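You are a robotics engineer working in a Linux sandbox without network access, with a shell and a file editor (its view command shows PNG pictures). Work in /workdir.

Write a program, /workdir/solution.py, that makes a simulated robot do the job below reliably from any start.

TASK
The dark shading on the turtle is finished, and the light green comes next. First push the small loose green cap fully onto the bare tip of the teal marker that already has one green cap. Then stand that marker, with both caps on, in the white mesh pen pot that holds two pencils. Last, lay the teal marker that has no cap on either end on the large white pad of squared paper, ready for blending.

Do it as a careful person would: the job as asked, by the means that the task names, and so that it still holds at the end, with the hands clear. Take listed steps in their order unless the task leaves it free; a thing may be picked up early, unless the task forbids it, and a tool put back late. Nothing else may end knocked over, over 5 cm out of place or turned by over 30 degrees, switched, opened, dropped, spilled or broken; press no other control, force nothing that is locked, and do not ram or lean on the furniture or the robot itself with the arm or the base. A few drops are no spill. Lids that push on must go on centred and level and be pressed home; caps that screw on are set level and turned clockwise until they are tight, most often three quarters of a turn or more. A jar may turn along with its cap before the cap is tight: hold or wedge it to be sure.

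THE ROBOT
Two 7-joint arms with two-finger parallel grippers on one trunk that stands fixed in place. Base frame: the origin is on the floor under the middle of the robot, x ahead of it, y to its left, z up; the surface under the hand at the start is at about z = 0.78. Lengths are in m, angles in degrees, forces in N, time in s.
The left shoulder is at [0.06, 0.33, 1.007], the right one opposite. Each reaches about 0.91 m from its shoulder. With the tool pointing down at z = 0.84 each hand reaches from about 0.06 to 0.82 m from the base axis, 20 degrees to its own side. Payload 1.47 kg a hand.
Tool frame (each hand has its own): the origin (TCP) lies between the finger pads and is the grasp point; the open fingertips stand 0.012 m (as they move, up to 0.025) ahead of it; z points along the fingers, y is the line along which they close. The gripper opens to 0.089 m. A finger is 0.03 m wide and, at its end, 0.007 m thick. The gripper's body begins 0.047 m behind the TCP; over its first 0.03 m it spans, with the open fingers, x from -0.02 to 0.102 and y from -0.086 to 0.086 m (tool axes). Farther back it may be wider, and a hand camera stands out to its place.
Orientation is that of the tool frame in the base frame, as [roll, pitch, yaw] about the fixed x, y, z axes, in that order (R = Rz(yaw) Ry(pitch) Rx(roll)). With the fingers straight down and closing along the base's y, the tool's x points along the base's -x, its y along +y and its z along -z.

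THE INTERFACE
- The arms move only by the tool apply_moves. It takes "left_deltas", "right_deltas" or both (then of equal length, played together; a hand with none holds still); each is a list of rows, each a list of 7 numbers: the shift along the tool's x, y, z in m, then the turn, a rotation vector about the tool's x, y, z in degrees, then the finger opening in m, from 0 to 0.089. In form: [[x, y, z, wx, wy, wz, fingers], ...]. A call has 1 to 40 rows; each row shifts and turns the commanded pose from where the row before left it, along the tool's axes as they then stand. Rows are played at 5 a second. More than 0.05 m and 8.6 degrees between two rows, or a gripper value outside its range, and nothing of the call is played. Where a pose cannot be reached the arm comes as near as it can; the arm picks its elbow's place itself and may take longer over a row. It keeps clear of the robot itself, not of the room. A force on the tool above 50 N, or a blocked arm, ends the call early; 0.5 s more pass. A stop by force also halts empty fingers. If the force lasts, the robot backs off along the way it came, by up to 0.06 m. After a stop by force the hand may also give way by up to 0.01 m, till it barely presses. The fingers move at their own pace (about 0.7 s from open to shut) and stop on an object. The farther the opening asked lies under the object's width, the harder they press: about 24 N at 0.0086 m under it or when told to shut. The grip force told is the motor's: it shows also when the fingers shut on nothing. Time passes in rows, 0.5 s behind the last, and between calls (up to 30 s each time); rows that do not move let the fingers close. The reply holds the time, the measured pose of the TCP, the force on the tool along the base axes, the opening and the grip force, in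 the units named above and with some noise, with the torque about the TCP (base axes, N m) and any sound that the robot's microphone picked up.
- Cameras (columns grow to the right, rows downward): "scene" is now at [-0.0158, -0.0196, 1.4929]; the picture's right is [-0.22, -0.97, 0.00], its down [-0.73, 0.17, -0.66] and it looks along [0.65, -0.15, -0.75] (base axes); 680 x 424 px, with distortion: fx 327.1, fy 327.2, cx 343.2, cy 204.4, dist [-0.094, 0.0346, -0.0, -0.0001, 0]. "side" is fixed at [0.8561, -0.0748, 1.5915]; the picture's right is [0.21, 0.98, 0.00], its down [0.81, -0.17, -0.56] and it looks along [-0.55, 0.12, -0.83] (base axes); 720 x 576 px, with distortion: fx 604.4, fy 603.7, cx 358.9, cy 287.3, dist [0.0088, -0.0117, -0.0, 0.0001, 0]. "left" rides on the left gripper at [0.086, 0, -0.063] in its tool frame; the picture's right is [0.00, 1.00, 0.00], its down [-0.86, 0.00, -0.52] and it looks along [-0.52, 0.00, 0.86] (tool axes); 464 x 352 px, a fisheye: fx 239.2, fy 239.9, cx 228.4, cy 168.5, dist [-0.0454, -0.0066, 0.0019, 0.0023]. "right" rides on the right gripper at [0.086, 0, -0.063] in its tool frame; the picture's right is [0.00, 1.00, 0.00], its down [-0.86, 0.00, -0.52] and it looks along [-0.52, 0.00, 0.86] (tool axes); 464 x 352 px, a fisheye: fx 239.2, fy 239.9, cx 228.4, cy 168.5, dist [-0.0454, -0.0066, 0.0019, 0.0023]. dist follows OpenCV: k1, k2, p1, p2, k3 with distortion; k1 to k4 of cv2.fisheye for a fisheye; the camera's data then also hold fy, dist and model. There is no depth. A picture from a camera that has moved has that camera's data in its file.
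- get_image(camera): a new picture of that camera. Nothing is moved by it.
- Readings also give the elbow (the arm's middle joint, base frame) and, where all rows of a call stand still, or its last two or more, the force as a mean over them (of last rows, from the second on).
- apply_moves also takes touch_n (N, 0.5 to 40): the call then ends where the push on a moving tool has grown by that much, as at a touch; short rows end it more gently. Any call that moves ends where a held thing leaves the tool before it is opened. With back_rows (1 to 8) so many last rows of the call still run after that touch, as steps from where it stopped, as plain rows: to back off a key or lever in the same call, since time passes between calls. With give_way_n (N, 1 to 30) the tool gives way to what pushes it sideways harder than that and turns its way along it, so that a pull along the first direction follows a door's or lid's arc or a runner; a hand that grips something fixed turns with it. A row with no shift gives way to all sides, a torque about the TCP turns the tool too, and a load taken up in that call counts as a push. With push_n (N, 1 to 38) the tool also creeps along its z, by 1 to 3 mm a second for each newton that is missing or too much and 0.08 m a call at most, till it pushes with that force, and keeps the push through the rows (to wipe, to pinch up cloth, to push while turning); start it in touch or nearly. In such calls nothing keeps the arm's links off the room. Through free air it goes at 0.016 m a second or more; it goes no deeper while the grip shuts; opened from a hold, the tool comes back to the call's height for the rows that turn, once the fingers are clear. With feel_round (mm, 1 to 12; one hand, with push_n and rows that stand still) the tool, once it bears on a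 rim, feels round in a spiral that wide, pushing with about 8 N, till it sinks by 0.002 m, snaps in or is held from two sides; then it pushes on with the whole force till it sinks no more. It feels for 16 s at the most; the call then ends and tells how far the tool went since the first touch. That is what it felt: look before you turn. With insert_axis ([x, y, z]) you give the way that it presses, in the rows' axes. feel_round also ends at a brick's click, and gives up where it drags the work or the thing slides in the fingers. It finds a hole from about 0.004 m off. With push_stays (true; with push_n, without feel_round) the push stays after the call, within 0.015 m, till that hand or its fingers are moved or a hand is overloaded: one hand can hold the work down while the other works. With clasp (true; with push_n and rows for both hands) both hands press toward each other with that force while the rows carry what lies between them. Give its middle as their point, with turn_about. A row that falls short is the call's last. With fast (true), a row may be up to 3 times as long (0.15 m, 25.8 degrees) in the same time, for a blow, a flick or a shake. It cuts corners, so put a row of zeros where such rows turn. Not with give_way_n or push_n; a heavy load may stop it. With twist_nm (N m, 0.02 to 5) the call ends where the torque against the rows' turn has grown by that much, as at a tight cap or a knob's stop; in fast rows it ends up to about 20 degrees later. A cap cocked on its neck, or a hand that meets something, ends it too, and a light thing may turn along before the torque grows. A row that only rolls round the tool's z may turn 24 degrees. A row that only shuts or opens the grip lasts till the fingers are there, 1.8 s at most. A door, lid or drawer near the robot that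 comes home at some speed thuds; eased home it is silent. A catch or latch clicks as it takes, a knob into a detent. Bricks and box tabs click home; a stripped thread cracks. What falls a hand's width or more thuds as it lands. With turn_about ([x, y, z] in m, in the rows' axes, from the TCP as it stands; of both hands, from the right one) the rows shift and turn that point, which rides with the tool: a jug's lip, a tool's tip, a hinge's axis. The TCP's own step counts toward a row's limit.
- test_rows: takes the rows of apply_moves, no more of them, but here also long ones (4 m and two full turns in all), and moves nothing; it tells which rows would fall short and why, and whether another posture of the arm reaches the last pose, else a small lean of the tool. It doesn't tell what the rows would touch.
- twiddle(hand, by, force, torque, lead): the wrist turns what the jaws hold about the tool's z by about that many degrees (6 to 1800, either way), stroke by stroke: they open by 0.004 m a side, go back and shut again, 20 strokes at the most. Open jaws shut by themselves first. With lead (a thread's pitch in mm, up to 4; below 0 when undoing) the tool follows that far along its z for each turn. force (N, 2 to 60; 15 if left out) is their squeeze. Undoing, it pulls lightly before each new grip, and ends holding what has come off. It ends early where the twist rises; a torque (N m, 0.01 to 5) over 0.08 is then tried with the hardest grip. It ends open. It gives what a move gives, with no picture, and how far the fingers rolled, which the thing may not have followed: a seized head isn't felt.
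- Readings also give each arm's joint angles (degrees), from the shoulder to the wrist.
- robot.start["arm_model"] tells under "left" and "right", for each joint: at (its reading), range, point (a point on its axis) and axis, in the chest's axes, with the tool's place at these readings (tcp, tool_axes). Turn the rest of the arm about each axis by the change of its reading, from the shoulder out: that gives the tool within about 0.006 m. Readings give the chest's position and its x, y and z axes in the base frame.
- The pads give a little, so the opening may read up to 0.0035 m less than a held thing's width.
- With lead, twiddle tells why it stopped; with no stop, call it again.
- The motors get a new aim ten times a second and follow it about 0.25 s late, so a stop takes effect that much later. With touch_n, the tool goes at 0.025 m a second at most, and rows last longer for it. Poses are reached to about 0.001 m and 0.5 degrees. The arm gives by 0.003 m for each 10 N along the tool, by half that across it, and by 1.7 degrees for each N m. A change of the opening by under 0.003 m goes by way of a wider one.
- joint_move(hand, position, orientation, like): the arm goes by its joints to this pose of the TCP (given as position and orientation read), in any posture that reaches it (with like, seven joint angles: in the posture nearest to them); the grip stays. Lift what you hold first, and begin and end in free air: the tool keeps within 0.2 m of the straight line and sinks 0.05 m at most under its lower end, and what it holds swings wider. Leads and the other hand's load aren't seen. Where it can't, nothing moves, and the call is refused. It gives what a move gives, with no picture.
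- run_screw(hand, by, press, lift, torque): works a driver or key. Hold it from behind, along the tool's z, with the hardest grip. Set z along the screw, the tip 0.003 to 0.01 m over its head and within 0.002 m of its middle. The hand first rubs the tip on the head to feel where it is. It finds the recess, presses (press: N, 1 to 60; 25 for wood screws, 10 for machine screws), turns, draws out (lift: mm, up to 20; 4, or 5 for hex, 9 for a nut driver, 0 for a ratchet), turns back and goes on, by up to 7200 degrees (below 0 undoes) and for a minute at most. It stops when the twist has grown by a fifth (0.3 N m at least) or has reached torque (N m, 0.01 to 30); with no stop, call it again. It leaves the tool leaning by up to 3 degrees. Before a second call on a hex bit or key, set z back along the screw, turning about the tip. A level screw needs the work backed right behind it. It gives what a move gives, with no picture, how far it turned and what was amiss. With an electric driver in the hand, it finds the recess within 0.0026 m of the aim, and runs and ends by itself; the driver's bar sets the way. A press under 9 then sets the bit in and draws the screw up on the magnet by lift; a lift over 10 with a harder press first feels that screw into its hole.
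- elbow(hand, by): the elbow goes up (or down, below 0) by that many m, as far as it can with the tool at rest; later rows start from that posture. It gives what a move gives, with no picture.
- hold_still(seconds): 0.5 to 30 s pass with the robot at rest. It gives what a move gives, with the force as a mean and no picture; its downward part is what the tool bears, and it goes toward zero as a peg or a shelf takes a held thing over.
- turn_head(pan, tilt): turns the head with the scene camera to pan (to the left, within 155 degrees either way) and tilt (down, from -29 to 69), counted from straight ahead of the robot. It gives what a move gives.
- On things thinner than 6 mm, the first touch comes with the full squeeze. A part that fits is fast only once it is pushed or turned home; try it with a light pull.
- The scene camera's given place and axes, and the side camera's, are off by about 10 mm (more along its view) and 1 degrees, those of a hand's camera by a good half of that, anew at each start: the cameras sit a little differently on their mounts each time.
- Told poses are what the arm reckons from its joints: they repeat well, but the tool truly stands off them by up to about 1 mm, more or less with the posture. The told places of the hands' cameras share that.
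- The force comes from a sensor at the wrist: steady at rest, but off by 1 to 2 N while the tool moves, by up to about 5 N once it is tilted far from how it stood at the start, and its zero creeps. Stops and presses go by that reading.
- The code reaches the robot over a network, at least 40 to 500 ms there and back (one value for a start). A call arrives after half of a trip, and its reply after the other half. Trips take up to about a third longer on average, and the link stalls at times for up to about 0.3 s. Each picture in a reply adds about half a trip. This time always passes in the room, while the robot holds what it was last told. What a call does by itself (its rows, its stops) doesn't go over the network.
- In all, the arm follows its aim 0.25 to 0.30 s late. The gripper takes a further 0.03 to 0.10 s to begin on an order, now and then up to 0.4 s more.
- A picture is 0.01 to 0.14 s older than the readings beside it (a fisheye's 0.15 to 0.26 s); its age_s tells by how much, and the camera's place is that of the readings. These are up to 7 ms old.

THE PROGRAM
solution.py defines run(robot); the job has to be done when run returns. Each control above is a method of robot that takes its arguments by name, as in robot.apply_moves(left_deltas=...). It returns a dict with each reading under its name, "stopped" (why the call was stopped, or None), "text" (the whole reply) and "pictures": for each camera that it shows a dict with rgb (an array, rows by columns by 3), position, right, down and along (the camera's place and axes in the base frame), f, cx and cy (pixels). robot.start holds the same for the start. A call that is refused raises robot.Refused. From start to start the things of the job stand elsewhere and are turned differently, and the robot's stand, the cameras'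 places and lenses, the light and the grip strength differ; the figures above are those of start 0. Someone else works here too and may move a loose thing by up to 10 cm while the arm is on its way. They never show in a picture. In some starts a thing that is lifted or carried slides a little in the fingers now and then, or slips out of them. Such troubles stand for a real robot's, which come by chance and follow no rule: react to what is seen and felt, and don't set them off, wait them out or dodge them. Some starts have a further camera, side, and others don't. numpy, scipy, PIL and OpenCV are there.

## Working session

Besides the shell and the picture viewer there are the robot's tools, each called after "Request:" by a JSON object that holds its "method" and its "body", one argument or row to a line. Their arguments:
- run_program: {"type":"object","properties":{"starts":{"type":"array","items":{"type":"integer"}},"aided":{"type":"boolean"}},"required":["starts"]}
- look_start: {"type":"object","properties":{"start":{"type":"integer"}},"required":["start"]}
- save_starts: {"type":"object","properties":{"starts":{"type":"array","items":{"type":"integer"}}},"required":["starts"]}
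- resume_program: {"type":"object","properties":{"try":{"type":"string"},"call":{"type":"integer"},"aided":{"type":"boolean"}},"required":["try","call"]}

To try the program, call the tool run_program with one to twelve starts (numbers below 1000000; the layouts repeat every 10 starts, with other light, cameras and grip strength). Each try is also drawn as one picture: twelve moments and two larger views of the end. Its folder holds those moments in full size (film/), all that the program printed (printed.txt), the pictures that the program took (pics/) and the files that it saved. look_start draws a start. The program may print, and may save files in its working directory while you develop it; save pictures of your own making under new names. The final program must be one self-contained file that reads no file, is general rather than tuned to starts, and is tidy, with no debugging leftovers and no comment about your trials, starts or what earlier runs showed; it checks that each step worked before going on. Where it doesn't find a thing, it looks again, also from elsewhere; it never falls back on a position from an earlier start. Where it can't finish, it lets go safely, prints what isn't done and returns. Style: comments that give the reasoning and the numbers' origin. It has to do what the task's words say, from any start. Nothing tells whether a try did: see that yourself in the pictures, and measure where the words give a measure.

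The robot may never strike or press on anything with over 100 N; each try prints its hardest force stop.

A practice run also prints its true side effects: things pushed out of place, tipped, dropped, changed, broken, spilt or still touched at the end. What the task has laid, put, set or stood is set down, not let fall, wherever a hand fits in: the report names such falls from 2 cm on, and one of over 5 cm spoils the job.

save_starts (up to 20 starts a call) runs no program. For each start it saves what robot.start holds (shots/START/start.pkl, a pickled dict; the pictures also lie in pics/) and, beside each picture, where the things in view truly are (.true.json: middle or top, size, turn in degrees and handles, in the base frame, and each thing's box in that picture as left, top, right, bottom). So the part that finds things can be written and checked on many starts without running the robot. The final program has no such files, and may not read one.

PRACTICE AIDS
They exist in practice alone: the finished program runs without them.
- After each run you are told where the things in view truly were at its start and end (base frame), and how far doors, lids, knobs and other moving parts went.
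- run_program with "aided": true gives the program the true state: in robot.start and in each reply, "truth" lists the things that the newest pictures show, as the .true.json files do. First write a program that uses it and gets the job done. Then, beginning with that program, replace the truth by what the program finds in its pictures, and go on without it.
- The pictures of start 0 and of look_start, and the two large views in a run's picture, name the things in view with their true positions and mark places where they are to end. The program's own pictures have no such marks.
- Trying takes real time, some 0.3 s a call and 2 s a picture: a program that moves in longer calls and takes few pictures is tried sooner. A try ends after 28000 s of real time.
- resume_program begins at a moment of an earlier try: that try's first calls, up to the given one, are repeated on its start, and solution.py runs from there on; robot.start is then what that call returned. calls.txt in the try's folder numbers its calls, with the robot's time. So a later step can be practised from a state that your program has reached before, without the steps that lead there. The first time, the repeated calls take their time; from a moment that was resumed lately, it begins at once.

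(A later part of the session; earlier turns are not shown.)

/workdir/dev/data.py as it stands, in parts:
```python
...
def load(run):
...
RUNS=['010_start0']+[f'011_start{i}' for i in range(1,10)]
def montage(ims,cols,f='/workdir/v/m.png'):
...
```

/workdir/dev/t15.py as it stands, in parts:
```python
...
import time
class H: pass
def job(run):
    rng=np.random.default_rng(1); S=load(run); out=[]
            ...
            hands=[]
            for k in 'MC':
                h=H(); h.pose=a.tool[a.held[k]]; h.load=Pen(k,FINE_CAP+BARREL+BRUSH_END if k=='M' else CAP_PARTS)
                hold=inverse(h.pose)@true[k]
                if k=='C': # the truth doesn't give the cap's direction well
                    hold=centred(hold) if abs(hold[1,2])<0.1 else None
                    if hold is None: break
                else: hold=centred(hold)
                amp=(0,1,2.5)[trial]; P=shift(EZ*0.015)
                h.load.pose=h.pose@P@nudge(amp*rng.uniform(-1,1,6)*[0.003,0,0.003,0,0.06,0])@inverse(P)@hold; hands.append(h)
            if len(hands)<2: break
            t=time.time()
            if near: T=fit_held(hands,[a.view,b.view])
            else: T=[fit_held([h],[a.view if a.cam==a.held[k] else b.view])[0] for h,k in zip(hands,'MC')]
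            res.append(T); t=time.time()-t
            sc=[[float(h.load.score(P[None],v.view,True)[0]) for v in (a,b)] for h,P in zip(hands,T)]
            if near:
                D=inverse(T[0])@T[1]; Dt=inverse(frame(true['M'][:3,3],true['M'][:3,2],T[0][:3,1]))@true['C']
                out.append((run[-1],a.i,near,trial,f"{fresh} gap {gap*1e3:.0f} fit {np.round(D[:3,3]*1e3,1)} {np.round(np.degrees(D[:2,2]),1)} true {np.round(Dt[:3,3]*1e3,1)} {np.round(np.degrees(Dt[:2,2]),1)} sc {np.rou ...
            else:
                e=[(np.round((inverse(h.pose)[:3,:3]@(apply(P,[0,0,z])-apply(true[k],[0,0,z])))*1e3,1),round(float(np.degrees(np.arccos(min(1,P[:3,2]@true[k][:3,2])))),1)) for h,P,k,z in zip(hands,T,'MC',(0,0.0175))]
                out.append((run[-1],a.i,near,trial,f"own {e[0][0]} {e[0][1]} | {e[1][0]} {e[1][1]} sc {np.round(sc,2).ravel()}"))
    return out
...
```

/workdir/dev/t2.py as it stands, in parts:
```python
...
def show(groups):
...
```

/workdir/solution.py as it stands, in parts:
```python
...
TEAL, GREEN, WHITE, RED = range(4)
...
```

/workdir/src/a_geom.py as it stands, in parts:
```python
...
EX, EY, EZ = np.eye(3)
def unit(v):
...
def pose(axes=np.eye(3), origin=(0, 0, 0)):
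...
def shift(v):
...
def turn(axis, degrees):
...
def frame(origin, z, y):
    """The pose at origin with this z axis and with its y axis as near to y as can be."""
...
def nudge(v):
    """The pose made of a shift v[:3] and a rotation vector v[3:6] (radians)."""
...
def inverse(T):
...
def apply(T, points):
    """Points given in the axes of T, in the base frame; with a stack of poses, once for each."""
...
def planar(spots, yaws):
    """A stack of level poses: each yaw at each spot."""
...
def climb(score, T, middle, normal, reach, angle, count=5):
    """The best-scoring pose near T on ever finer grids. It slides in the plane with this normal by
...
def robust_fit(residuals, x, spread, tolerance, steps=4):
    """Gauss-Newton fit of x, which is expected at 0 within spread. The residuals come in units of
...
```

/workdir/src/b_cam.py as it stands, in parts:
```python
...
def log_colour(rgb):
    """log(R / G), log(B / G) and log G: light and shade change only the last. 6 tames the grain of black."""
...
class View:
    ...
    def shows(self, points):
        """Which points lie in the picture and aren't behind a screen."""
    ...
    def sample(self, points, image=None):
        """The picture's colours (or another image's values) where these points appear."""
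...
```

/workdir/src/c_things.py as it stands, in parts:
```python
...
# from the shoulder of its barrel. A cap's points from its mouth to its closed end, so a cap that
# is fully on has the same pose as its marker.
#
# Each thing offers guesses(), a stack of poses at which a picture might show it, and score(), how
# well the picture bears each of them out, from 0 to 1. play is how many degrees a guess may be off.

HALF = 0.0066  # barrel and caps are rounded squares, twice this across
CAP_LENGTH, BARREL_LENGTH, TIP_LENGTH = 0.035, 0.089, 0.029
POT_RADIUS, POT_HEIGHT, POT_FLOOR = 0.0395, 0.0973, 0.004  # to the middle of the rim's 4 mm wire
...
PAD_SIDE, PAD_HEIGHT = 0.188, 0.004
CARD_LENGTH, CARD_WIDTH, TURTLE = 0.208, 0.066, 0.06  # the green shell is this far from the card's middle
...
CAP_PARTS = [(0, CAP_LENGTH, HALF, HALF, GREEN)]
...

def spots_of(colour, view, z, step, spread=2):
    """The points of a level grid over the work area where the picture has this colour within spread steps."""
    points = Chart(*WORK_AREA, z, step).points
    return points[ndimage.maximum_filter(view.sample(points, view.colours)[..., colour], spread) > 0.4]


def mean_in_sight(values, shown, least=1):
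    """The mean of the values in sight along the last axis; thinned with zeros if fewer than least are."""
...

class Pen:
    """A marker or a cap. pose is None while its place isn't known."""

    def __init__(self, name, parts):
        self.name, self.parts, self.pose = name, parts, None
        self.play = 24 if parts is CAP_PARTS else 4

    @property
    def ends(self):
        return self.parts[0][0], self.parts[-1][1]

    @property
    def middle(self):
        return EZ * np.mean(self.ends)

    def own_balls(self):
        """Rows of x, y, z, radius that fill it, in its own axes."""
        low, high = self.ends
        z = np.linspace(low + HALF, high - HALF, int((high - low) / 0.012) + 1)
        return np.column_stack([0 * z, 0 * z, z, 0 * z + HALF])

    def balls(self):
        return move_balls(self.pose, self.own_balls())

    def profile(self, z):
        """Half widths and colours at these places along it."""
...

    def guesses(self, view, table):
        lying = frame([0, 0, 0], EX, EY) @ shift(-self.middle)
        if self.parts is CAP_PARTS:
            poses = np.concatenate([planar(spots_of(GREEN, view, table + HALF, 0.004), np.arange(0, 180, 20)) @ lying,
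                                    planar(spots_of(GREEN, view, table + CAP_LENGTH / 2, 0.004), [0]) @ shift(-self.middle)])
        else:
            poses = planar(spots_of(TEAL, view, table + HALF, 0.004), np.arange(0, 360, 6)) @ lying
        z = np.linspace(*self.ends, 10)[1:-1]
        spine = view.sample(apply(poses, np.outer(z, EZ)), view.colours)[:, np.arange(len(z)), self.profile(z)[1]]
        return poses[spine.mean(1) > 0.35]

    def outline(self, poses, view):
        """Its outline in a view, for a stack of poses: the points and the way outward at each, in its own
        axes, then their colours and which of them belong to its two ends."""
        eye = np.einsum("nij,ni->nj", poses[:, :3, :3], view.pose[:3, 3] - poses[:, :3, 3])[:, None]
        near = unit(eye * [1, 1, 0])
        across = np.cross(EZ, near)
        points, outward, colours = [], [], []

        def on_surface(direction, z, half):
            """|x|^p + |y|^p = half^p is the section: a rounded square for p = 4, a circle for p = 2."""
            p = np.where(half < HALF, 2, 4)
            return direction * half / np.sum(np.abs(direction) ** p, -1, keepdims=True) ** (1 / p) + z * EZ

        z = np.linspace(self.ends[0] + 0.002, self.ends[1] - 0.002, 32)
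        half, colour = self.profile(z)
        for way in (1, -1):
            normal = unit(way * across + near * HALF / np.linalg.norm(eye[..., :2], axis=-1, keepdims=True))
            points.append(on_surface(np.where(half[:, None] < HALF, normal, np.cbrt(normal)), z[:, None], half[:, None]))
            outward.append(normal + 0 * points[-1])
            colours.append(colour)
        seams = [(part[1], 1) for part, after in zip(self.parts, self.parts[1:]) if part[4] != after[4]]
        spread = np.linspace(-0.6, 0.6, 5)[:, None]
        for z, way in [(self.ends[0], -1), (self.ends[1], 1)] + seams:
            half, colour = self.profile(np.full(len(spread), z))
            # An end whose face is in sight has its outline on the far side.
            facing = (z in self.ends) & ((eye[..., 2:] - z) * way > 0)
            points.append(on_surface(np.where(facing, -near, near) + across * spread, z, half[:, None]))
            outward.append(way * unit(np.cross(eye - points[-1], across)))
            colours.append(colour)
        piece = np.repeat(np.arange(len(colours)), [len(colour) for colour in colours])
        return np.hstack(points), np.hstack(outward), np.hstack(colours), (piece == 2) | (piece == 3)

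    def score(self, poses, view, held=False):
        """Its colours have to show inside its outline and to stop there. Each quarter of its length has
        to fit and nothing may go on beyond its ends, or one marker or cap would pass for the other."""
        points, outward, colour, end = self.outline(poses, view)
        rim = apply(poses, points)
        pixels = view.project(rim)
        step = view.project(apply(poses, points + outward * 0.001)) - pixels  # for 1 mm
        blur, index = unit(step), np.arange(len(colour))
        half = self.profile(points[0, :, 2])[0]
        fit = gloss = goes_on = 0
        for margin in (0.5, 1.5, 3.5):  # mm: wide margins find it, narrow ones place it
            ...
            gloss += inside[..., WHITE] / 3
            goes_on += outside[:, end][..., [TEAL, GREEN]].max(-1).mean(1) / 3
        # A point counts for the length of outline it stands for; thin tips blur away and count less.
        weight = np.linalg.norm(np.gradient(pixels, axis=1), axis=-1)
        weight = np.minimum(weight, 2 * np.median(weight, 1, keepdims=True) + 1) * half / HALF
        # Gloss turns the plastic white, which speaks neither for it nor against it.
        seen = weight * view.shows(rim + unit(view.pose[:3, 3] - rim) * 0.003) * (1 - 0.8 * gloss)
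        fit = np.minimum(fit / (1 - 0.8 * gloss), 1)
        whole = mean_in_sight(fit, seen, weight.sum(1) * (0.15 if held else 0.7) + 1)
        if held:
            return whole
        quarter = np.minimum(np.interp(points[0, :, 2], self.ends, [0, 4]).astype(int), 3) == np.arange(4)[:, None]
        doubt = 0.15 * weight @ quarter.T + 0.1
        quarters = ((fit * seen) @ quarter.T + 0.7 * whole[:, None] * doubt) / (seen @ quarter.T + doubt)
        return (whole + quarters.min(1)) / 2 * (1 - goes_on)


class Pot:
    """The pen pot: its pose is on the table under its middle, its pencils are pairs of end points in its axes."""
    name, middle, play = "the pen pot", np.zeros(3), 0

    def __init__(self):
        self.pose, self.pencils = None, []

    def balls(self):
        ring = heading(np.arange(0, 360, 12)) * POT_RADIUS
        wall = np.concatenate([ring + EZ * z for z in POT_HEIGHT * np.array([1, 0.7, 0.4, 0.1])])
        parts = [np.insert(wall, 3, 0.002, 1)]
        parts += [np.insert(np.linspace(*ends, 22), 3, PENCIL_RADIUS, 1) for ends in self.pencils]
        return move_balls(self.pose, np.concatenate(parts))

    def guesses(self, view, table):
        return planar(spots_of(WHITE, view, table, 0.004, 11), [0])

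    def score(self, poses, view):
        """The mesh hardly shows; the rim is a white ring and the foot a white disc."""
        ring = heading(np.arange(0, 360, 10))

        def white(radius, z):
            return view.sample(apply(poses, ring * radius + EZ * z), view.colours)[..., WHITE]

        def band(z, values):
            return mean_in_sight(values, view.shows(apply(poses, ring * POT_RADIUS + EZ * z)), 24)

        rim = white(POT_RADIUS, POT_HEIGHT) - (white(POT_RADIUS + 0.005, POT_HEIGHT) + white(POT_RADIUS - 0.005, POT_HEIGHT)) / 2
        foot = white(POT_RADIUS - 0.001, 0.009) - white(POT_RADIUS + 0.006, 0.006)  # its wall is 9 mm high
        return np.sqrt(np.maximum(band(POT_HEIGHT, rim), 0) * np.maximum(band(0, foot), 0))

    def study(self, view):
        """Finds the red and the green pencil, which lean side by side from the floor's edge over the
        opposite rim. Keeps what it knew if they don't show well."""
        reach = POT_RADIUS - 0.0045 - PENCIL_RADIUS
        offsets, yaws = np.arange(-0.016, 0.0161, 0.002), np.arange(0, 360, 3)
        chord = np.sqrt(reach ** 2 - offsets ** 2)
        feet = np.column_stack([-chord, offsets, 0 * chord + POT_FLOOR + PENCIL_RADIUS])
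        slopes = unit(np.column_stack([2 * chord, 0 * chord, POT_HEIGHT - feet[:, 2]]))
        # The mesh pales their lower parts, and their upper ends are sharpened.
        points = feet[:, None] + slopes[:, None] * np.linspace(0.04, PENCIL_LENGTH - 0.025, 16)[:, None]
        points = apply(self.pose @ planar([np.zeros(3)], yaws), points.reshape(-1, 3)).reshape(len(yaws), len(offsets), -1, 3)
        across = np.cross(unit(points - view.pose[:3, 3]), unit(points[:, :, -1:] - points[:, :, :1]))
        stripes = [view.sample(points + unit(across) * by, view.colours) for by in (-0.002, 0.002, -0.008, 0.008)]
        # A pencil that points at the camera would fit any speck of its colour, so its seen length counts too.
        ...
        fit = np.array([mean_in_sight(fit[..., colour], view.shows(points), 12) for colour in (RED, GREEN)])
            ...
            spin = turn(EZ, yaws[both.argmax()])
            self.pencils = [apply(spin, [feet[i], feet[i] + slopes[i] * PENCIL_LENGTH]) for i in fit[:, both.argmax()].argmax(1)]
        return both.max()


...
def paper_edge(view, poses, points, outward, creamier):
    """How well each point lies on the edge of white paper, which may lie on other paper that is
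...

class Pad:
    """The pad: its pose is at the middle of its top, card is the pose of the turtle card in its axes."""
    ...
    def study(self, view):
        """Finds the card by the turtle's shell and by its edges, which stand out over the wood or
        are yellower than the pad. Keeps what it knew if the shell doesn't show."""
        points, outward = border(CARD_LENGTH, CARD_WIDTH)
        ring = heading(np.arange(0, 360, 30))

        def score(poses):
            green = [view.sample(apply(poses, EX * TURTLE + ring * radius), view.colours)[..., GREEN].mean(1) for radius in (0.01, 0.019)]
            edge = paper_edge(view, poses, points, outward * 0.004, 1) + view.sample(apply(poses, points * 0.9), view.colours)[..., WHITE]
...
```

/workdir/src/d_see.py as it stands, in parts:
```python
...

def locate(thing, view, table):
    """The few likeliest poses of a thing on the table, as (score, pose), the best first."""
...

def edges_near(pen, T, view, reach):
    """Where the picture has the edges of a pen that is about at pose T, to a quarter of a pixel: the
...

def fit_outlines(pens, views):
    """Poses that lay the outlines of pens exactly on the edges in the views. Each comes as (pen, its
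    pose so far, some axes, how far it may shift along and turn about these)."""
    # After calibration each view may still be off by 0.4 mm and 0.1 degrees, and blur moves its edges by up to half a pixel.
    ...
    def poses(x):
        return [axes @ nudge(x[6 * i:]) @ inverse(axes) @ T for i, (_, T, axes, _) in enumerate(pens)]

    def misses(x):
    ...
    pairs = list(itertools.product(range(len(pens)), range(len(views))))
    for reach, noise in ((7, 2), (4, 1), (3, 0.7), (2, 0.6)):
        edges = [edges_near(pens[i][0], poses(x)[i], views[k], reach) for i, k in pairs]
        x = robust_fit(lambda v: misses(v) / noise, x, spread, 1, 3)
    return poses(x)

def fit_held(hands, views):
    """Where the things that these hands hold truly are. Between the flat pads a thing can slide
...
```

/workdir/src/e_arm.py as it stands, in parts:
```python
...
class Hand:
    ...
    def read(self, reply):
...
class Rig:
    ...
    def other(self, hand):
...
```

```bash
cd /workdir/dev && cat > t16.py <<'E'
from data import *
def P(r,h): return pose(Rotation.from_euler('xyz',r[h+'_orientation'],degrees=True).as_matrix(),r[h+'_position'])
for run,a,b in (('011_start1',38,75),('011_start9',38,60)):
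    L=pickle.load(open(f'/workdir/runs/{run}/log.pkl','rb')); last=L[0][2]; cmd={}
    for i,(n,kw,r) in enumerate(L):
        if n=='get_image': continue
        if n=='apply_moves':
            for h in('left','right'):
                if h+'_deltas' in kw:
                    D=np.eye(4)
                    for row in kw[h+'_deltas']: D=D@nudge([*row[:3],*np.radians(row[3:6])])
                    A=P(last,h)@D; cmd[h]=cmd.get(h,P(last,h))@D; M=P(r,h); o='left' if h=='right' else 'right'
                    if a<=i<b: print(run[-1],i,h[0],'move',np.round(D[:3,3]*1e3,1),'err_meas',np.round((inverse(A)@M)[:3,3]*1e3,1),np.round(Rotation.from_matrix((inverse(A)@M)[:3,:3]).as_rotvec(degrees=True),1),'err_cmd',np.round((inverse(cmd[h])@M)[:3,3]*1e3,1),'other',np.round((P(r,o)-P(last,o))[:3,3]*1e3,1),'F',np.round(M[:3,:3].T@r.get(h+'_mean force',r[h+'_ft_force']),1),'STOP' if r['stopped'] else '',r.get('heard',''))
                    if r['stopped'] or np.linalg.norm(D[:3,3])>0.1: cmd[h]=M
        last=r
E
python3 t16.py
```

```text
1 38 r move [ 4.523e+02  3.000e-01 -2.120e+01] err_meas [ 0.2 -0.5 -1. ] [ 0.2  0.  -0.2] err_cmd [ 0.1 -0.5 -1. ] other [0.1 0.  0. ] F [ 1.2 -0.6  1.4]  
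1 41 r move [ 1.5 -1.5 20.5] err_meas [ 0.2 -0.5 -0.4] [0.1 0.2 0.1] err_cmd [ 0.2 -0.5 -0.4] other [0. 0. 0.] F [ 1.  -0.5  1.2]  
1 44 r move [-0.3  0.6 38.4] err_meas [  0.3  -0.  -11.7] [0.  0.1 0.1] err_cmd [  0.6  -0.6 -12.1] other [ 0.5  2.  -0.5] F [0.5 0.5 1.6] STOP 
1 45 r move [ 0.5 -1.1  0. ] err_meas [-0.1 -0.1 -0.2] [-0.1  0.1 -0.1] err_cmd [-0.1 -0.1 -0.2] other [0.1 0.4 0.2] F [0.8 1.6 1.1]  
1 46 r move [  0.3  -0.3 -45.2] err_meas [ 0.1 -0.1 -0.6] [ 0.1 -0.2  0.2] err_cmd [-0.1 -0.2 -0.8] other [-0.1 -0.5 -0.5] F [ 0.9 -0.5  1.1]  
1 49 l move [  0.9 -78.9   2.5] err_meas [ 0.1 -0.2 -0.2] [ 0.  -0.1 -0.1] err_cmd [-2.1 -0.8 -1.1] other [-0.1  0.1  0. ] F [ 0.  -0.2 -0.2]  
1 50 r move [78.5  5.6 -0.3] err_meas [0.4 0.2 0.4] [-0.3  0.1 -0.2] err_cmd [ 0.2 -0.1  0. ] other [0.1 0.1 0. ] F [ 1.5 -0.5  1.3]  
1 53 r move [-0.5 -0.3 20.6] err_meas [-0.4 -0.6  0.1] [ 0.2 -0.3  0.1] err_cmd [-0.3 -0.6  0.2] other [-0.2  0.   0. ] F [ 1.1 -0.4  1.1]  
1 56 r move [ 0.4  0.7 37.8] err_meas [ 0.2  0.2 -1.6] [-0.1  0.3  0.1] err_cmd [-0.4 -0.5 -1.5] other [ 0.3  2.  -0.7] F [ 0.   1.  -2.8]  
1 57 r move [ 0.5 -1.   0. ] err_meas [ 0.2  0.1 -0.1] [-0.4  0.1 -0.1] err_cmd [-0.2 -0.4 -1.6] other [0.2 0.3 0.5] F [-0.1  2.  -2.5]  
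1 58 r move [  0.1  -0.6 -55.4] err_meas [-0.2 -0.6  2.8] [ 0.2 -0.3  0.2] err_cmd [-0.4 -1.3  1.1] other [-0.7 -2.3  0.3] F [ 1.  -0.5  1.2]  
1 61 l move [-0.1 -0.1  0.3] err_meas [ 0.1  0.1 -0.3] [-0.1 -0.1 -0.1] err_cmd [-1.9 -0.4 -1.5] other [0.  0.1 0. ] F [ 0.2  0.2 -0.1]  
1 62 r move [-1.1  2.1 -4.7] err_meas [ 0.   0.2 -0.6] [ 0.2 -0.1 -0.3] err_cmd [-0.4 -1.2  0.6] other [0. 0. 0.] F [ 0.9 -0.7  1.1]  
1 65 r move [ 0.  -0.1 21.6] err_meas [-0.   0.1  0.2] [-0.3  0.3 -0.1] err_cmd [-0.6 -1.2  0.8] other [0. 0. 0.] F [ 1.1 -0.6  1.2]  
1 68 r move [-0.2 -0.2 37.8] err_meas [ 0.6  0.1 -1.9] [-0.1  0.1  0.1] err_cmd [-0.1 -1.  -1. ] other [ 0.9  1.9 -1. ] F [ 0.2  1.5 -2.7]  
1 69 r move [ 0.7 -0.6  0. ] err_meas [-0.1  0.5  0.1] [ 0.1  0.1 -0.1] err_cmd [-0.2 -0.5 -1. ] other [0.2 0.4 0.1] F [ 0.1  1.6 -3.1]  
1 70 r move [  0.4  -1.  -54.9] err_meas [-0.3 -0.7  1.7] [ 0.1 -0.4  0.3] err_cmd [-0.6 -1.3  0.7] other [-0.7 -2.8  0.6] F [ 1.  -0.5  1.3]  
1 73 l move [-0.3  0.3 -0.3] err_meas [ 0.3 -0.3  0.3] [-0.1 -0.1  0.6] err_cmd [-1.5 -1.1 -0.7] other [ 0.   0.1 -0.1] F [ 0.2  0.1 -0.2]  
1 74 r move [-2.4  2.1 -4.3] err_meas [-0.5  0.4 -0. ] [-0.2  0.2 -0.1] err_cmd [-1.  -0.9  0.8] other [0. 0. 0.] F [ 1.  -0.7  1. ]  
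9 38 r move [271.1   0.  -17.6] err_meas [ 0.1  0.4 -0.4] [ 0.1 -0.  -0. ] err_cmd [-0.   0.4 -0.3] other [0.1 0.  0. ] F [-1.1 -0.3  1.7]  
9 41 r move [-0.  -0.4 21.4] err_meas [0.4 0.1 0.1] [ 0.1 -0.  -0.1] err_cmd [0.4 0.1 0.1] other [0.1 0.  0. ] F [-1.1 -0.2  1.7]  
9 44 r move [-0.3 -0.1 37.9] err_meas [ 0.3 -0.2 -1.5] [ 0.1  0.1 -0.1] err_cmd [ 0.7 -0.1 -1.4] other [ 0.   1.1 -1.2] F [-1.1 -0.1 -1.9]  
9 45 r move [-0.3  0.6 -0. ] err_meas [ 0.2 -0.2  0.2] [-0.1 -0.   0.2] err_cmd [ 0.8 -0.4 -1.2] other [-0.1  0.  -0.4] F [-1.  -0.7 -2.5]  
9 46 r move [ -0.2   0.6 -55.8] err_meas [-0.5 -0.1  1.4] [-0.1 -0.2  0.2] err_cmd [ 0.2 -0.5  0.3] other [ 0.1 -1.7  2.2] F [-1.2 -0.2  1.5]  
9 49 l move [-69.5 -80.4 -71. ] err_meas [-0.2 -0.4  0.4] [0.3 0.3 0.2] err_cmd [ 0.6 -0.7  0.5] other [ 0.1  0.1 -0.2] F [-0.3  2.2 -0.8]  
9 50 r move [ 80.4 -72.   65.7] err_meas [ 0.7 -0.9 -0.6] [ 0.3  0.1 -0.1] err_cmd [ 1.  -0.9  0.3] other [0.  0.1 0.1] F [-0.9 -0.5  1.8]  
9 53 r move [-0.8  0.8 21.6] err_meas [-0.3  0.6  0.6] [-0.2  0.  -0.1] err_cmd [-0.3  0.6  0.6] other [-0.1 -0.2  0. ] F [-1.  -0.3  1.6]  
9 56 r move [ 0.2 -2.4  0.5] err_meas [ 0.2  0.2 -0.1] [ 0.1  0.1 -0.1] err_cmd [-0.1  0.8  0.5] other [0. 0. 0.] F [-1.4 -0.3  1.6]  
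9 59 r move [-0.3 -0.2 38.1] err_meas [ 0.6 -0.3 -2. ] [0.1 0.1 0. ] err_cmd [ 0.5  0.6 -1.5] other [ 0.4  1.8 -1.6] F [-1.6  0.2 -2.4]  
```

```bash
cd /workdir/dev && cat > t17.py <<'E'
from data import *
from multiprocessing import Pool
def strip(view,T):
    z=np.arange(0,0.0351,0.00025); eye=apply(inverse(T),view.pose[:3,3]); near=unit(eye*[1,1,0]); across=np.cross(EZ,near)
    d=near+across*np.linspace(-0.6,0.6,9)[:,None]; d=d*HALF/np.sum(np.abs(d)**4,-1,keepdims=True)**.25
    return np.log(view.sample(apply(T,d[:,None]+np.outer(z,EZ)))[...,1]+6)
def job(run):
    out=[]
    for s in load(run):
        if s.cam not in('left','right') or 'C' not in s.true or s.capped or 'C' in s.held: continue
        v=s.view; c=Pen('c',CAP_PARTS); mid=apply(s.true['C'],c.middle); d=np.linalg.norm(mid-v.pose[:3,3])
        if d>0.3 or not v.shows(mid[None])[0]: continue
        up=s.true['C'][2,2]>0.7
        F=[f for f in locate(c,v,s.table) if np.linalg.norm(apply(f[1],c.middle)-mid)<0.015 and (f[1][2,2]>0.7)==up]
        if not F: continue
        T=F[0][1]; T=fit_outlines([(c,T,shift(apply(T,c.middle)),[0.003,0.003,0.001,0.01,0.01,0.3])],[v])[0]
        yaw=np.degrees(np.arctan2(*(inverse(s.true['C'])@T)[[1,0],0]))
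        out.append((run[-1],s.i,d,up,strip(v,T),F[0][0],np.round((apply(T,c.middle)-mid)*1e3,1),(yaw+45)%90-45,T[:3,2]))
    return out
with Pool(2) as p: R=sum(p.map(job,RUNS),[])
pickle.dump(R,open('/tmp/G.pkl','wb'))
ims=[]
for r in R:
    g=r[4]; im=np.clip((g-np.median(g))*300+150,0,255); im=np.dstack([cv2.resize(im,(282,50))]*3); im=np.vstack([np.zeros((16,282,3)),im]); cv2.putText(im,f'{r[0]}:{r[1]} d{r[2]:.2f} up{int(r[3])} s{r[5]:.2f} yaw{r[7]:.0f} {r[6][:2]}',(2,12),0,0.38,(255,255,0),1); ims.append(im)
montage(ims,5)
print([(r[1],np.round(r[8],2).tolist()) for r in R if not r[3]])
E
python3 t17.py
```

```text
[(45, [-0.67, 0.74, -0.0]), (48, [-0.68, 0.74, -0.0]), (66, [0.16, 0.99, -0.0]), (69, [0.18, 0.98, 0.0]), (72, [0.16, 0.99, 0.0])]
```

View /workdir/v/m.png

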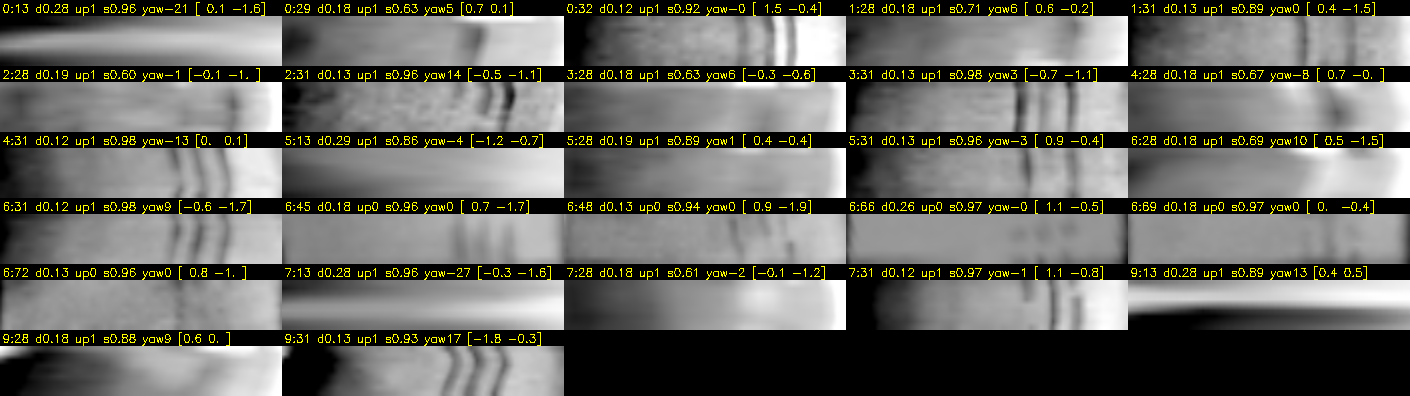

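```bash
cd /workdir/dev && cat > t18.py <<'E'
from data import *
R=pickle.load(open('/tmp/G.pkl','rb')); z=np.arange(0,0.0351,0.00025)
for r in R:
    g=r[4]; o=[]
    for G in (g,ndimage.uniform_filter1d(g,3,axis=0),g.mean(0,keepdims=True)):
        d=ndimage.black_tophat(G,size=(1,13)); a=d[:,(z>0.0205)&(z<0.0295)].mean(); b=d[:,(z>0.0055)&(z<0.0145)].mean(); o.append(f'{a*1e3:5.1f} {b*1e3:4.1f}')
    if r[2]<0.27 and (not r[3] or r[1]>30 or r[0] in '0123'): print(r[0],r[1],round(r[2],2),int(r[3]),' | '.join(o))
E
python3 t18.py
```

```text
0 29 0.18 1  20.5  0.1 |  18.4  0.1 |  14.2  0.0
0 32 0.12 1  89.2  4.3 |  87.5  1.9 |  84.9  0.6
1 28 0.18 1  16.8  2.7 |  16.4  1.9 |  15.8  0.7
1 31 0.13 1  58.6  6.0 |  58.1  3.9 |  59.2  0.6
2 28 0.19 1  19.9  1.9 |  20.2  0.8 |  17.4  0.0
2 31 0.13 1  80.7  7.2 |  77.9  2.5 |  64.3  0.6
3 28 0.18 1   8.6  0.4 |   7.8  0.1 |   4.6  0.0
3 31 0.13 1 106.2  2.7 | 105.9  1.4 | 106.8  0.1
4 31 0.12 1  60.6  1.3 |  57.9  0.5 |  48.8  0.2
5 31 0.13 1  58.9  1.4 |  58.2  0.3 |  54.9  0.0
6 31 0.12 1  65.2  1.7 |  63.6  0.6 |  52.6  0.0
6 45 0.18 0  27.0  1.0 |  26.7  0.4 |  28.3  0.0
6 48 0.13 0  21.9  5.4 |  20.8  3.3 |  19.1  0.6
6 66 0.26 0  19.6  1.3 |  18.1  1.0 |  17.4  0.7
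6 69 0.18 0  16.4  2.4 |  15.0  0.9 |  14.6  0.4
6 72 0.13 0  17.0  5.7 |  15.5  3.4 |  11.1  1.3
7 31 0.12 1  59.6  1.2 |  57.6  1.0 |  54.0  0.6
9 31 0.13 1  85.8  0.1 |  78.5  0.0 |  54.8  0.0
```

```bash
cd /workdir && python3 - <<'E'
s=open('src/c_things.py').read()
s=s.replace('''# is fully on has the same pose as its marker.
#
# Each thing offers guesses(), a stack of poses at which a picture might show it, and score(), how
# well the picture bears each of them out, from 0 to 1. play is how many degrees a guess may be off.
''','''# is fully on has the same pose as its marker.
''')
a=s.index('class Pen:'); b=s.index('    @property\n    def ends')
s=s[:a]+'''class Thing:
    """Something of the job. Each kind offers guesses(), a stack of poses at which a picture might show
    it, which are good to play degrees; score(), how well the picture bears each out, from 0 to 1, where
    sure is above what anything else on the table reaches; and study(), to take in the details."""
    middle = np.zeros(3)

    def __init__(self, name):
        self.name = name
        self.pose = None  # while its place isn't known
        self.clue = None  # where it was last, or where the head's camera saw it
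        self.views = []  # the last pictures that showed it, since it was last touched

    def balls(self):
        """Rows of x, y, z, radius that cover what of it stands in a hand's way."""
        return np.zeros((0, 4))

    def lose(self):
        self.pose, self.clue, self.views = None, apply(self.pose, self.middle), []


class Pen(Thing):
    """A marker."""
    play, sure = 4, 0.45

    def __init__(self, name, parts):
        super().__init__(name)
        self.parts = parts

'''+s[b:]
s=s.replace('''        """Rows of x, y, z, radius that fill it, in its own axes."""
''','')
a=s.index('    def guesses(self, view, table):\n        lying'); b=s.index('    def outline(self')
s=s[:a]+'''    def lying(self, spots, yaws):
        return planar(spots, yaws) @ frame([0, 0, 0], EX, EY) @ shift(-self.middle)

    def guesses(self, view, table):
        poses = self.lying(spots_of(TEAL, view, table + HALF, 0.004), np.arange(0, 360, 6))
        z = np.linspace(*self.ends, 10)[1:-1]
        spine = view.sample(apply(poses, np.outer(z, EZ)), view.colours)[:, np.arange(len(z)), self.profile(z)[1]]
        return poses[spine.mean(1) > 0.35]

'''+s[b:]
s=s.replace('''        return (whole + quarters.min(1)) / 2 * (1 - goes_on)

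''','''        return (whole + quarters.min(1)) / 2 * (1 - goes_on)

    def study(self, view):
        """Places it exactly. It may lie a little high or aslant, as on the pad or on a card."""
        play = [0.004, 0.004, 0.002, 0.015, 0.015, np.radians(self.play)]
        self.pose, = fit_outlines([(self, shift(apply(self.pose, self.middle)), play)], [view])


class Cap(Pen):
    """A loose cap, which may stand or lie."""
    play, sure = 24, 0.65

    def __init__(self, name):
        super().__init__(name, CAP_PARTS)

    def guesses(self, view, table):
        return np.concatenate([self.lying(spots_of(GREEN, view, table + HALF, 0.004), np.arange(0, 180, 20)),
                               planar(spots_of(GREEN, view, table + CAP_LENGTH / 2, 0.004, 5), [0]) @ shift(-self.middle)])

    def grooves(self, view):
        """How much darker thin lines are where its three grooves belong, 22 to 28 mm from the mouth,
        than at the other end. Grooves give 0.01 to 0.1, plain plastic about 0.001."""
        near = unit(apply(inverse(self.pose), view.pose[:3, 3]) * [1, 1, 0])
        z = np.linspace(0, CAP_LENGTH, 141)
        skin = on_section(near + np.cross(EZ, near) * np.linspace(-0.6, 0.6, 9)[:, None], HALF)[:, None] + np.outer(z, EZ)
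        lines = ndimage.black_tophat(log_colour(view.sample(apply(self.pose, skin)))[..., 2].mean(0), 13)
        return (lines - lines[::-1])[(z > 0.0205) & (z < 0.0295)].mean()

    def study(self, view):
        """Its outline is the same from both ends; the grooves tell them apart. Seen steeply, as on a cap
        that stands, they may not show at all, but a cap hardly ever comes to stand mouth up."""
        super().study(view)
        if sum(map(self.grooves, self.views)) + 0.02 * self.pose[2, 2] < 0:
            self.pose = self.pose @ shift(EZ * CAP_LENGTH) @ turn(EY, 180)

''')
# shared section helper
a=s.index('        def on_surface(direction'); b=s.index('        z = np.linspace(self.ends[0] + 0.002')
s=s[:a]+s[b:]
s=s.replace("        points, outward, colours = [], [], []\n\n","        points, outward, colours = [], [], []\n")
s=s.replace("            points.append(on_surface(np.where(half[:, None] < HALF, normal, np.cbrt(normal)), z[:, None], half[:, None]))","            # The line of sight grazes a rounded square toward the cube root of its normal.\n            points.append(on_section(np.where(half[:, None] < HALF, normal, np.cbrt(normal)), half[:, None]) + np.outer(z, EZ))")
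s=s.replace("on_surface(np.where(facing, -near, near) + across * spread, z, half[:, None]))","on_section(np.where(facing, -near, near) + across * spread, half[:, None]) + z * EZ)")
s=s.replace('''def spots_of(''','''def on_section(direction, half):
    """Points of a pen's section |x|^p + |y|^p = half^p: a rounded square (p = 4), but round (p = 2) toward the tips."""
    p = np.where(half < HALF, 2, 4)
    return direction * half / np.sum(np.abs(direction) ** p, -1, keepdims=True) ** (1 / p)


def spots_of(''')
a=s.index('class Pot:'); b=s.index('    def balls(self):\n        ring')
s=s[:a]+'''class Pot(Thing):
    """The pen pot: its pose is on the table under its middle, its pencils are pairs of end points in its axes."""
    middle, play, sure = EZ * POT_HEIGHT / 2, 0, 0.45
    pencils = ()

'''+s[b:]
a=s.index('class Pad:'); b=s.index('    def guesses(self, view, table):\n        return planar(spots_of(WHITE, view, table + PAD')
s=s[:a]+'''class Pad(Thing):
    """The pad: its pose is at the middle of its top, card is the pose of the turtle card in its axes."""
    play, sure = 5, 0.6
    card = None

'''+s[b:]
s=s.replace("argmax(1)]\n        return both.max()\n","argmax(1)]\n")
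s=s.replace('''        """Finds the card by the turtle's shell and by its edges, which stand out over the wood or
        are yellower than the pad. Keeps what it knew if the shell doesn't show."""
''','''        """Finds the card by the turtle's shell and by its edges, in the best of the last pictures."""
''')
a=s.index("        def score(poses):\n            green = [")
s=s[:a]+'''        def score(poses, view):
            green = [view.sample(apply(poses, EX * TURTLE + ring * radius), view.colours)[..., GREEN].mean(1) for radius in (0.01, 0.019)]
            edge = paper_edge(view, poses, points, outward * 0.004, 1) + view.sample(apply(poses, points * 0.9), view.colours)[..., WHITE]
            return (green[0] - green[1]) * mean_in_sight(edge / 2, view.shows(apply(poses, points)), 36)

        best, self.card = 0.3, None
        for view in self.views:
            shells = spots_of(GREEN, view, self.pose[2, 3], 0.005)
            poses = planar(shells[np.linalg.norm(shells - self.pose[:3, 3], axis=1) < PAD_SIDE * 0.7], np.arange(0, 360, 5)) @ shift(-EX * TURTLE)
            if len(poses):
                fit, T = climb(lambda stack: score(stack, view), poses[score(poses, view).argmax()], self.middle, EZ, 0.004, 3)
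                if fit > best:
                    best, self.card = fit, inverse(self.pose) @ T
'''
s=s.replace("def score(self, poses, view, held=False):","def score(self, poses, view, alone=True):").replace("(0.15 if held else 0.7)","(0.7 if alone else 0.15)").replace("        if held:\n            return whole","        if not alone:\n            return whole")
s=s.replace('''to fit and nothing may go on beyond its ends, or one marker or cap would pass for the other."""''','''to fit and nothing may go on beyond its ends, or one marker or cap would pass for the other;
        but not so where it isn't alone: in fingers or in the pot."""''').replace("        \"\"\"Its colours have to show inside its outline and to stop there. Each quarter of its length has\n","        \"\"\"Its colours have to show inside its outline and to stop there. Each quarter of its length has\n")
open('src/c_things.py','w').write(s)

s=open('src/d_see.py').read()
a=s.index('def locate('); b=s.index('def edges_near')
s=s[:a]+'''def locate(thing, view, table, near=None, reach=0.15):
    """The few likeliest poses of a thing on the table, if need be only within reach of a point, as
    (score, support, pose), the best first. Support is what the pictures before this one add to it."""
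    def support(poses):
        return sum(0.5 * thing.score(poses, earlier) / len(thing.views) for earlier in thing.views)

    def both(poses):
        return thing.score(poses, view) + support(poses)

    poses = thing.guesses(view, table)
    if thing.pose is not None:
        poses = np.concatenate([poses, [thing.pose]])
    if near is not None:
        poses = poses[np.linalg.norm((apply(poses, [thing.middle])[:, 0] - near)[:, :2], axis=1) < reach]
    middles = apply(poses, [thing.middle])[:, 0]
    scores = np.concatenate([[]] + [thing.score(poses[i:i + 2000], view) for i in range(0, len(poses), 2000)])
    found = []
    while len(found) < 6 and scores.max(initial=0) > 0.15:
        i = scores.argmax()
        alike = (np.linalg.norm(middles - middles[i], axis=1) < 0.03) & (poses[:, :3, 2] @ poses[i, :3, 2] > 0.5)
        starts = poses[np.argsort(-scores * alike)[:min(100, alike.sum())]]
        total, T = climb(both, starts[both(starts).argmax()], thing.middle, EZ, 0.004, thing.play)
        own = thing.score(T[None], view)[0]
        found.append((own, total - own, T))
        scores[alike] = 0
    return sorted(found, key=lambda option: -option[0] - option[1])


'''+s[b:]
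s=s[:s.index('def fit_held')].rstrip()+'\n'
s=s.replace('''def fit_outlines(pens, views):
    """Poses that lay the outlines of pens exactly on the edges in the views. Each comes as (pen, its
    pose so far, some axes, how far it may shift along and turn about these)."""''','''def fit_outlines(pens, views, reach=6):
    """Poses that lay the outlines of pens exactly on the edges in the views, which are up to reach pixels
    away. Each comes as (pen, some axes, how far it is likely to be shifted along and turned about these)."""''')
s=s.replace("@ inverse(axes) @ T for i, (_, T, axes, _) in enumerate(pens)]","@ inverse(axes) @ pen.pose for i, (pen, axes, _) in enumerate(pens)]")
s=s.replace('''    for reach, noise in ((7, 2), (4, 1), (3, 0.7), (2, 0.6)):
        edges = [edges_near(pens[i][0], poses(x)[i], views[k], reach) for i, k in pairs]
        x = robust_fit(lambda v: misses(v) / noise, x, spread, 1, 3)''','''    for pixels in np.geomspace(reach, 2, 7):
        edges = [edges_near(pens[i][0], poses(x)[i], views[k], pixels) for i, k in pairs]
        x = robust_fit(lambda v: misses(v) / (0.3 * pixels), x, spread, 1, 3)''')
open('src/d_see.py','w').write(s)

s=open('dev/t15.py').read()
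s=s.replace("class H: pass","""class H: pass
def fit_held(hands,views): return fit_outlines([(h.load,h.pose@shift(EZ*0.015),[0.003,0.0007,0.003,0.005,0.06,0.005]) for h in hands],views,int(os.environ.get('R',25)))""")
s=s.replace("v.view,True)","v.view,False)").replace("amp=(0,1,2.5)[trial]","amp=(0,2,3)[trial]").replace("        res=[]\n","        res=[]\n        if gap<0.01: continue\n")
s=s.replace("for r in R:\n  if r[2]: print(r[0],r[1],r[3],r[4])","for r in R:\n  if r[2]: print(r[0],r[1],r[3],r[4].split(' sc')[0] if r[3]==0 else r[4].split(' true')[0][10:],end='\\n' if r[3]==2 else ' || ')")
open('dev/t15.py','w').write(s)
E
cd dev; export OMP_NUM_THREADS=1 OPENBLAS_NUM_THREADS=1;  python3 t15.py 0134579 | sed 's/  */ /g' | cut -c1-220
```

```text
0 40 0 MC gap 55 fit [-0. -0.4 55.6] [-1.3 -0.2] true [-0.2 -0.8 55.3] [-0.2 -1.9] || 0 40 1 fit [-0. -0.4 54.3] [-1.1 0.1] || 0 40 2 fit [ 0.4 -0.7 56.3] [-0.7 0.4]
0 43 0 MC gap 35 fit [-0.3 -0.6 32.9] [-0. -0.2] true [-1. -0.3 34.6] [ 0. -1.6] || 0 43 1 fit [-0.4 -0.6 32.8] [-0. 0.1] || 0 43 2 fit [-0. -0.5 32.4] [-0.4 -0.1]
1 39 0 MC gap 55 fit [-0.4 -0.3 58. ] [-0.3 -0.1] true [ 0.2 -1. 54.5] [ 0.7 -0.1] || 1 39 1 fit [-0.5 -1.4 58. ] [-0.5 -0.7] || 1 39 2 fit [-1.7 0.2 56. ] [-1. -2.3]
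1 42 0 MC gap 35 fit [-1.4 -0.1 36.5] [-0.7 -0.3] true [-1.3 1.1 34.8] [ 0. -0.3] || 1 42 1 fit [-1.9 0.1 36.7] [-0.9 -0.7] || 1 42 2 fit [-1.7 -0. 36.6] [-0.8 -0.2]
1 47 0 MC gap 56 fit [-2.4 0.4 58.7] [-1.1 1. ] true [-2.3 0.9 56. ] [0.1 0.4] || 1 47 1 fit [-2.6 0.7 58.8] [-1.1 1.7] || 1 47 2 fit [ 0.8 6.5 68.1] [ 1.1 -2.8]
1 51 0 MC gap 55 fit [-1.2 -0.3 57.9] [-1.2 0.1] true [ 0.2 -0.1 55.2] [ 0.2 -0.7] || 1 51 1 fit [-1.1 -0.5 57.9] [-1.2 0.1] || 1 51 2 fit [-0.8 0.3 58.5] [-0.4 5. ]
3 39 0 MC gap 57 fit [ 0.5 -3.1 57.3] [ 0.7 -0.1] true [ 0.1 -2.1 57.4] [-0.2 0.4] || 3 39 1 fit [ 0.5 -3.2 57.3] [ 0.6 -0.6] || 3 39 2 fit [ 0.5 -3.1 57.2] [ 0.6 -1.1]
3 42 0 MC gap 35 fit [ 1.7 -1.2 35.3] [0.8 0.3] true [ 0.8 -1.1 35.4] [-0.2 0.4] || 3 42 1 fit [ 1.3 -1.2 35.4] [ 0.6 -0.4] || 3 42 2 fit [ 1.8 -1.3 35.3] [0.8 0.3]
4 39 0 MC gap 56 fit [ 3.8 -0.6 56.9] [ 3.4 -1.1] true [ 6.3 -1.1 55.7] [4.3 0.1] || 4 39 1 fit [ 3.7 -0.5 56.9] [ 3.3 -1.5] || 4 39 2 fit [ 3.7 -0.5 56.9] [ 3.3 -2.5]
4 42 0 MC gap 35 fit [-0.5 0.8 35.6] [-0.7 -0. ] true [-0.1 0.1 34.9] [-0.9 -0.3] || 4 42 1 fit [-0.5 0.9 35.5] [-0.8 -0.2] || 4 42 2 fit [-0.5 0.8 35.6] [-0.8 0.6]
5 39 0 MC gap 55 fit [-0.4 0.9 55.5] [-0.2 -1. ] true [-1.4 1.1 54.5] [-0.1 -0.2] || 5 39 1 fit [-0.4 0.9 55.6] [-0.2 -1.4] || 5 39 2 fit [-0.5 0.8 55.5] [-0.2 -0.8]
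5 42 0 MC gap 33 fit [-1.2 1.6 33.8] [-0.3 0.5] true [-1.4 1. 33.3] [-0.1 0. ] || 5 42 1 fit [-1.2 1.8 33.8] [-0.1 -2.8] || 5 42 2 fit [-1.1 0.9 33.8] [-0.2 3. ]
7 38 0 MC gap 57 fit [ 0.6 0.9 59.2] [0.7 1.8] true [ 1.5 1.1 57.3] [ 1.4 -0.3] || 7 38 1 fit [ 0.6 0.5 59.4] [0.7 1.5] || 7 38 2 fit [ 0.4 0.4 58.5] [0.8 0.9]
7 41 0 MC gap 33 fit [-1.5 -1.7 34.1] [-0.1 1.2] true [-1.3 -1. 33.3] [-0.1 -0. ] || 7 41 1 fit [-1.5 -1.5 35.5] [ 0. -0.2] || 7 41 2 fit [-1.5 -1.5 35.4] [0. 0.5]
7 44 0 MC gap 33 fit [-2.1 -0.5 35.3] [0.1 0.2] true [-1.4 0.1 33.3] [ 0.4 -0.4] || 7 44 1 fit [-2.2 -0.6 34.2] [0. 0.4] || 7 44 2 fit [ 0.7 -0.1 34.8] [ 1.2 -0.6]
9 39 0 MC gap 57 fit [ 1.3 -0.4 57.7] [ 1.1 -1.1] true [ 1.4 -0.2 56.6] [0.7 0.7] || 9 39 1 fit [ 1. -0.4 57.8] [ 0.9 -1.2] || 9 39 2 fit [ 1.3 -0.4 57.6] [ 1. -1.3]
9 42 0 MC gap 35 fit [ 0.9 -0.1 35.8] [1.2 0.1] true [ 1.2 -0.2 35.4] [0.7 0.7] || 9 42 1 fit [ 0.6 0. 35.9] [ 1.2 -0.8] || 9 42 2 fit [ 0.9 -0.2 35.8] [1.2 0.4]
9 47 0 MC gap 52 fit [ 1.9 -1.2 52.6] [ 1.2 -0.6] true [ 1.4 -1.3 51.7] [0.2 0.9] || 9 47 1 fit [ 1.8 -1.3 52.6] [ 1.2 -0.2] || 9 47 2 fit [ 1.9 -1.2 52.6] [ 1.3 -0.4]
9 51 0 MC gap 57 fit [ 1.3 -0.5 57.7] [0.6 1.7] true [ 0.9 -1.1 56.6] [1. 0.2] || 9 51 1 fit [ 1.3 -0.5 57.6] [0.6 1.5] || 9 51 2 fit [ 1.4 -0.7 57.4] [0.8 4.6]
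```

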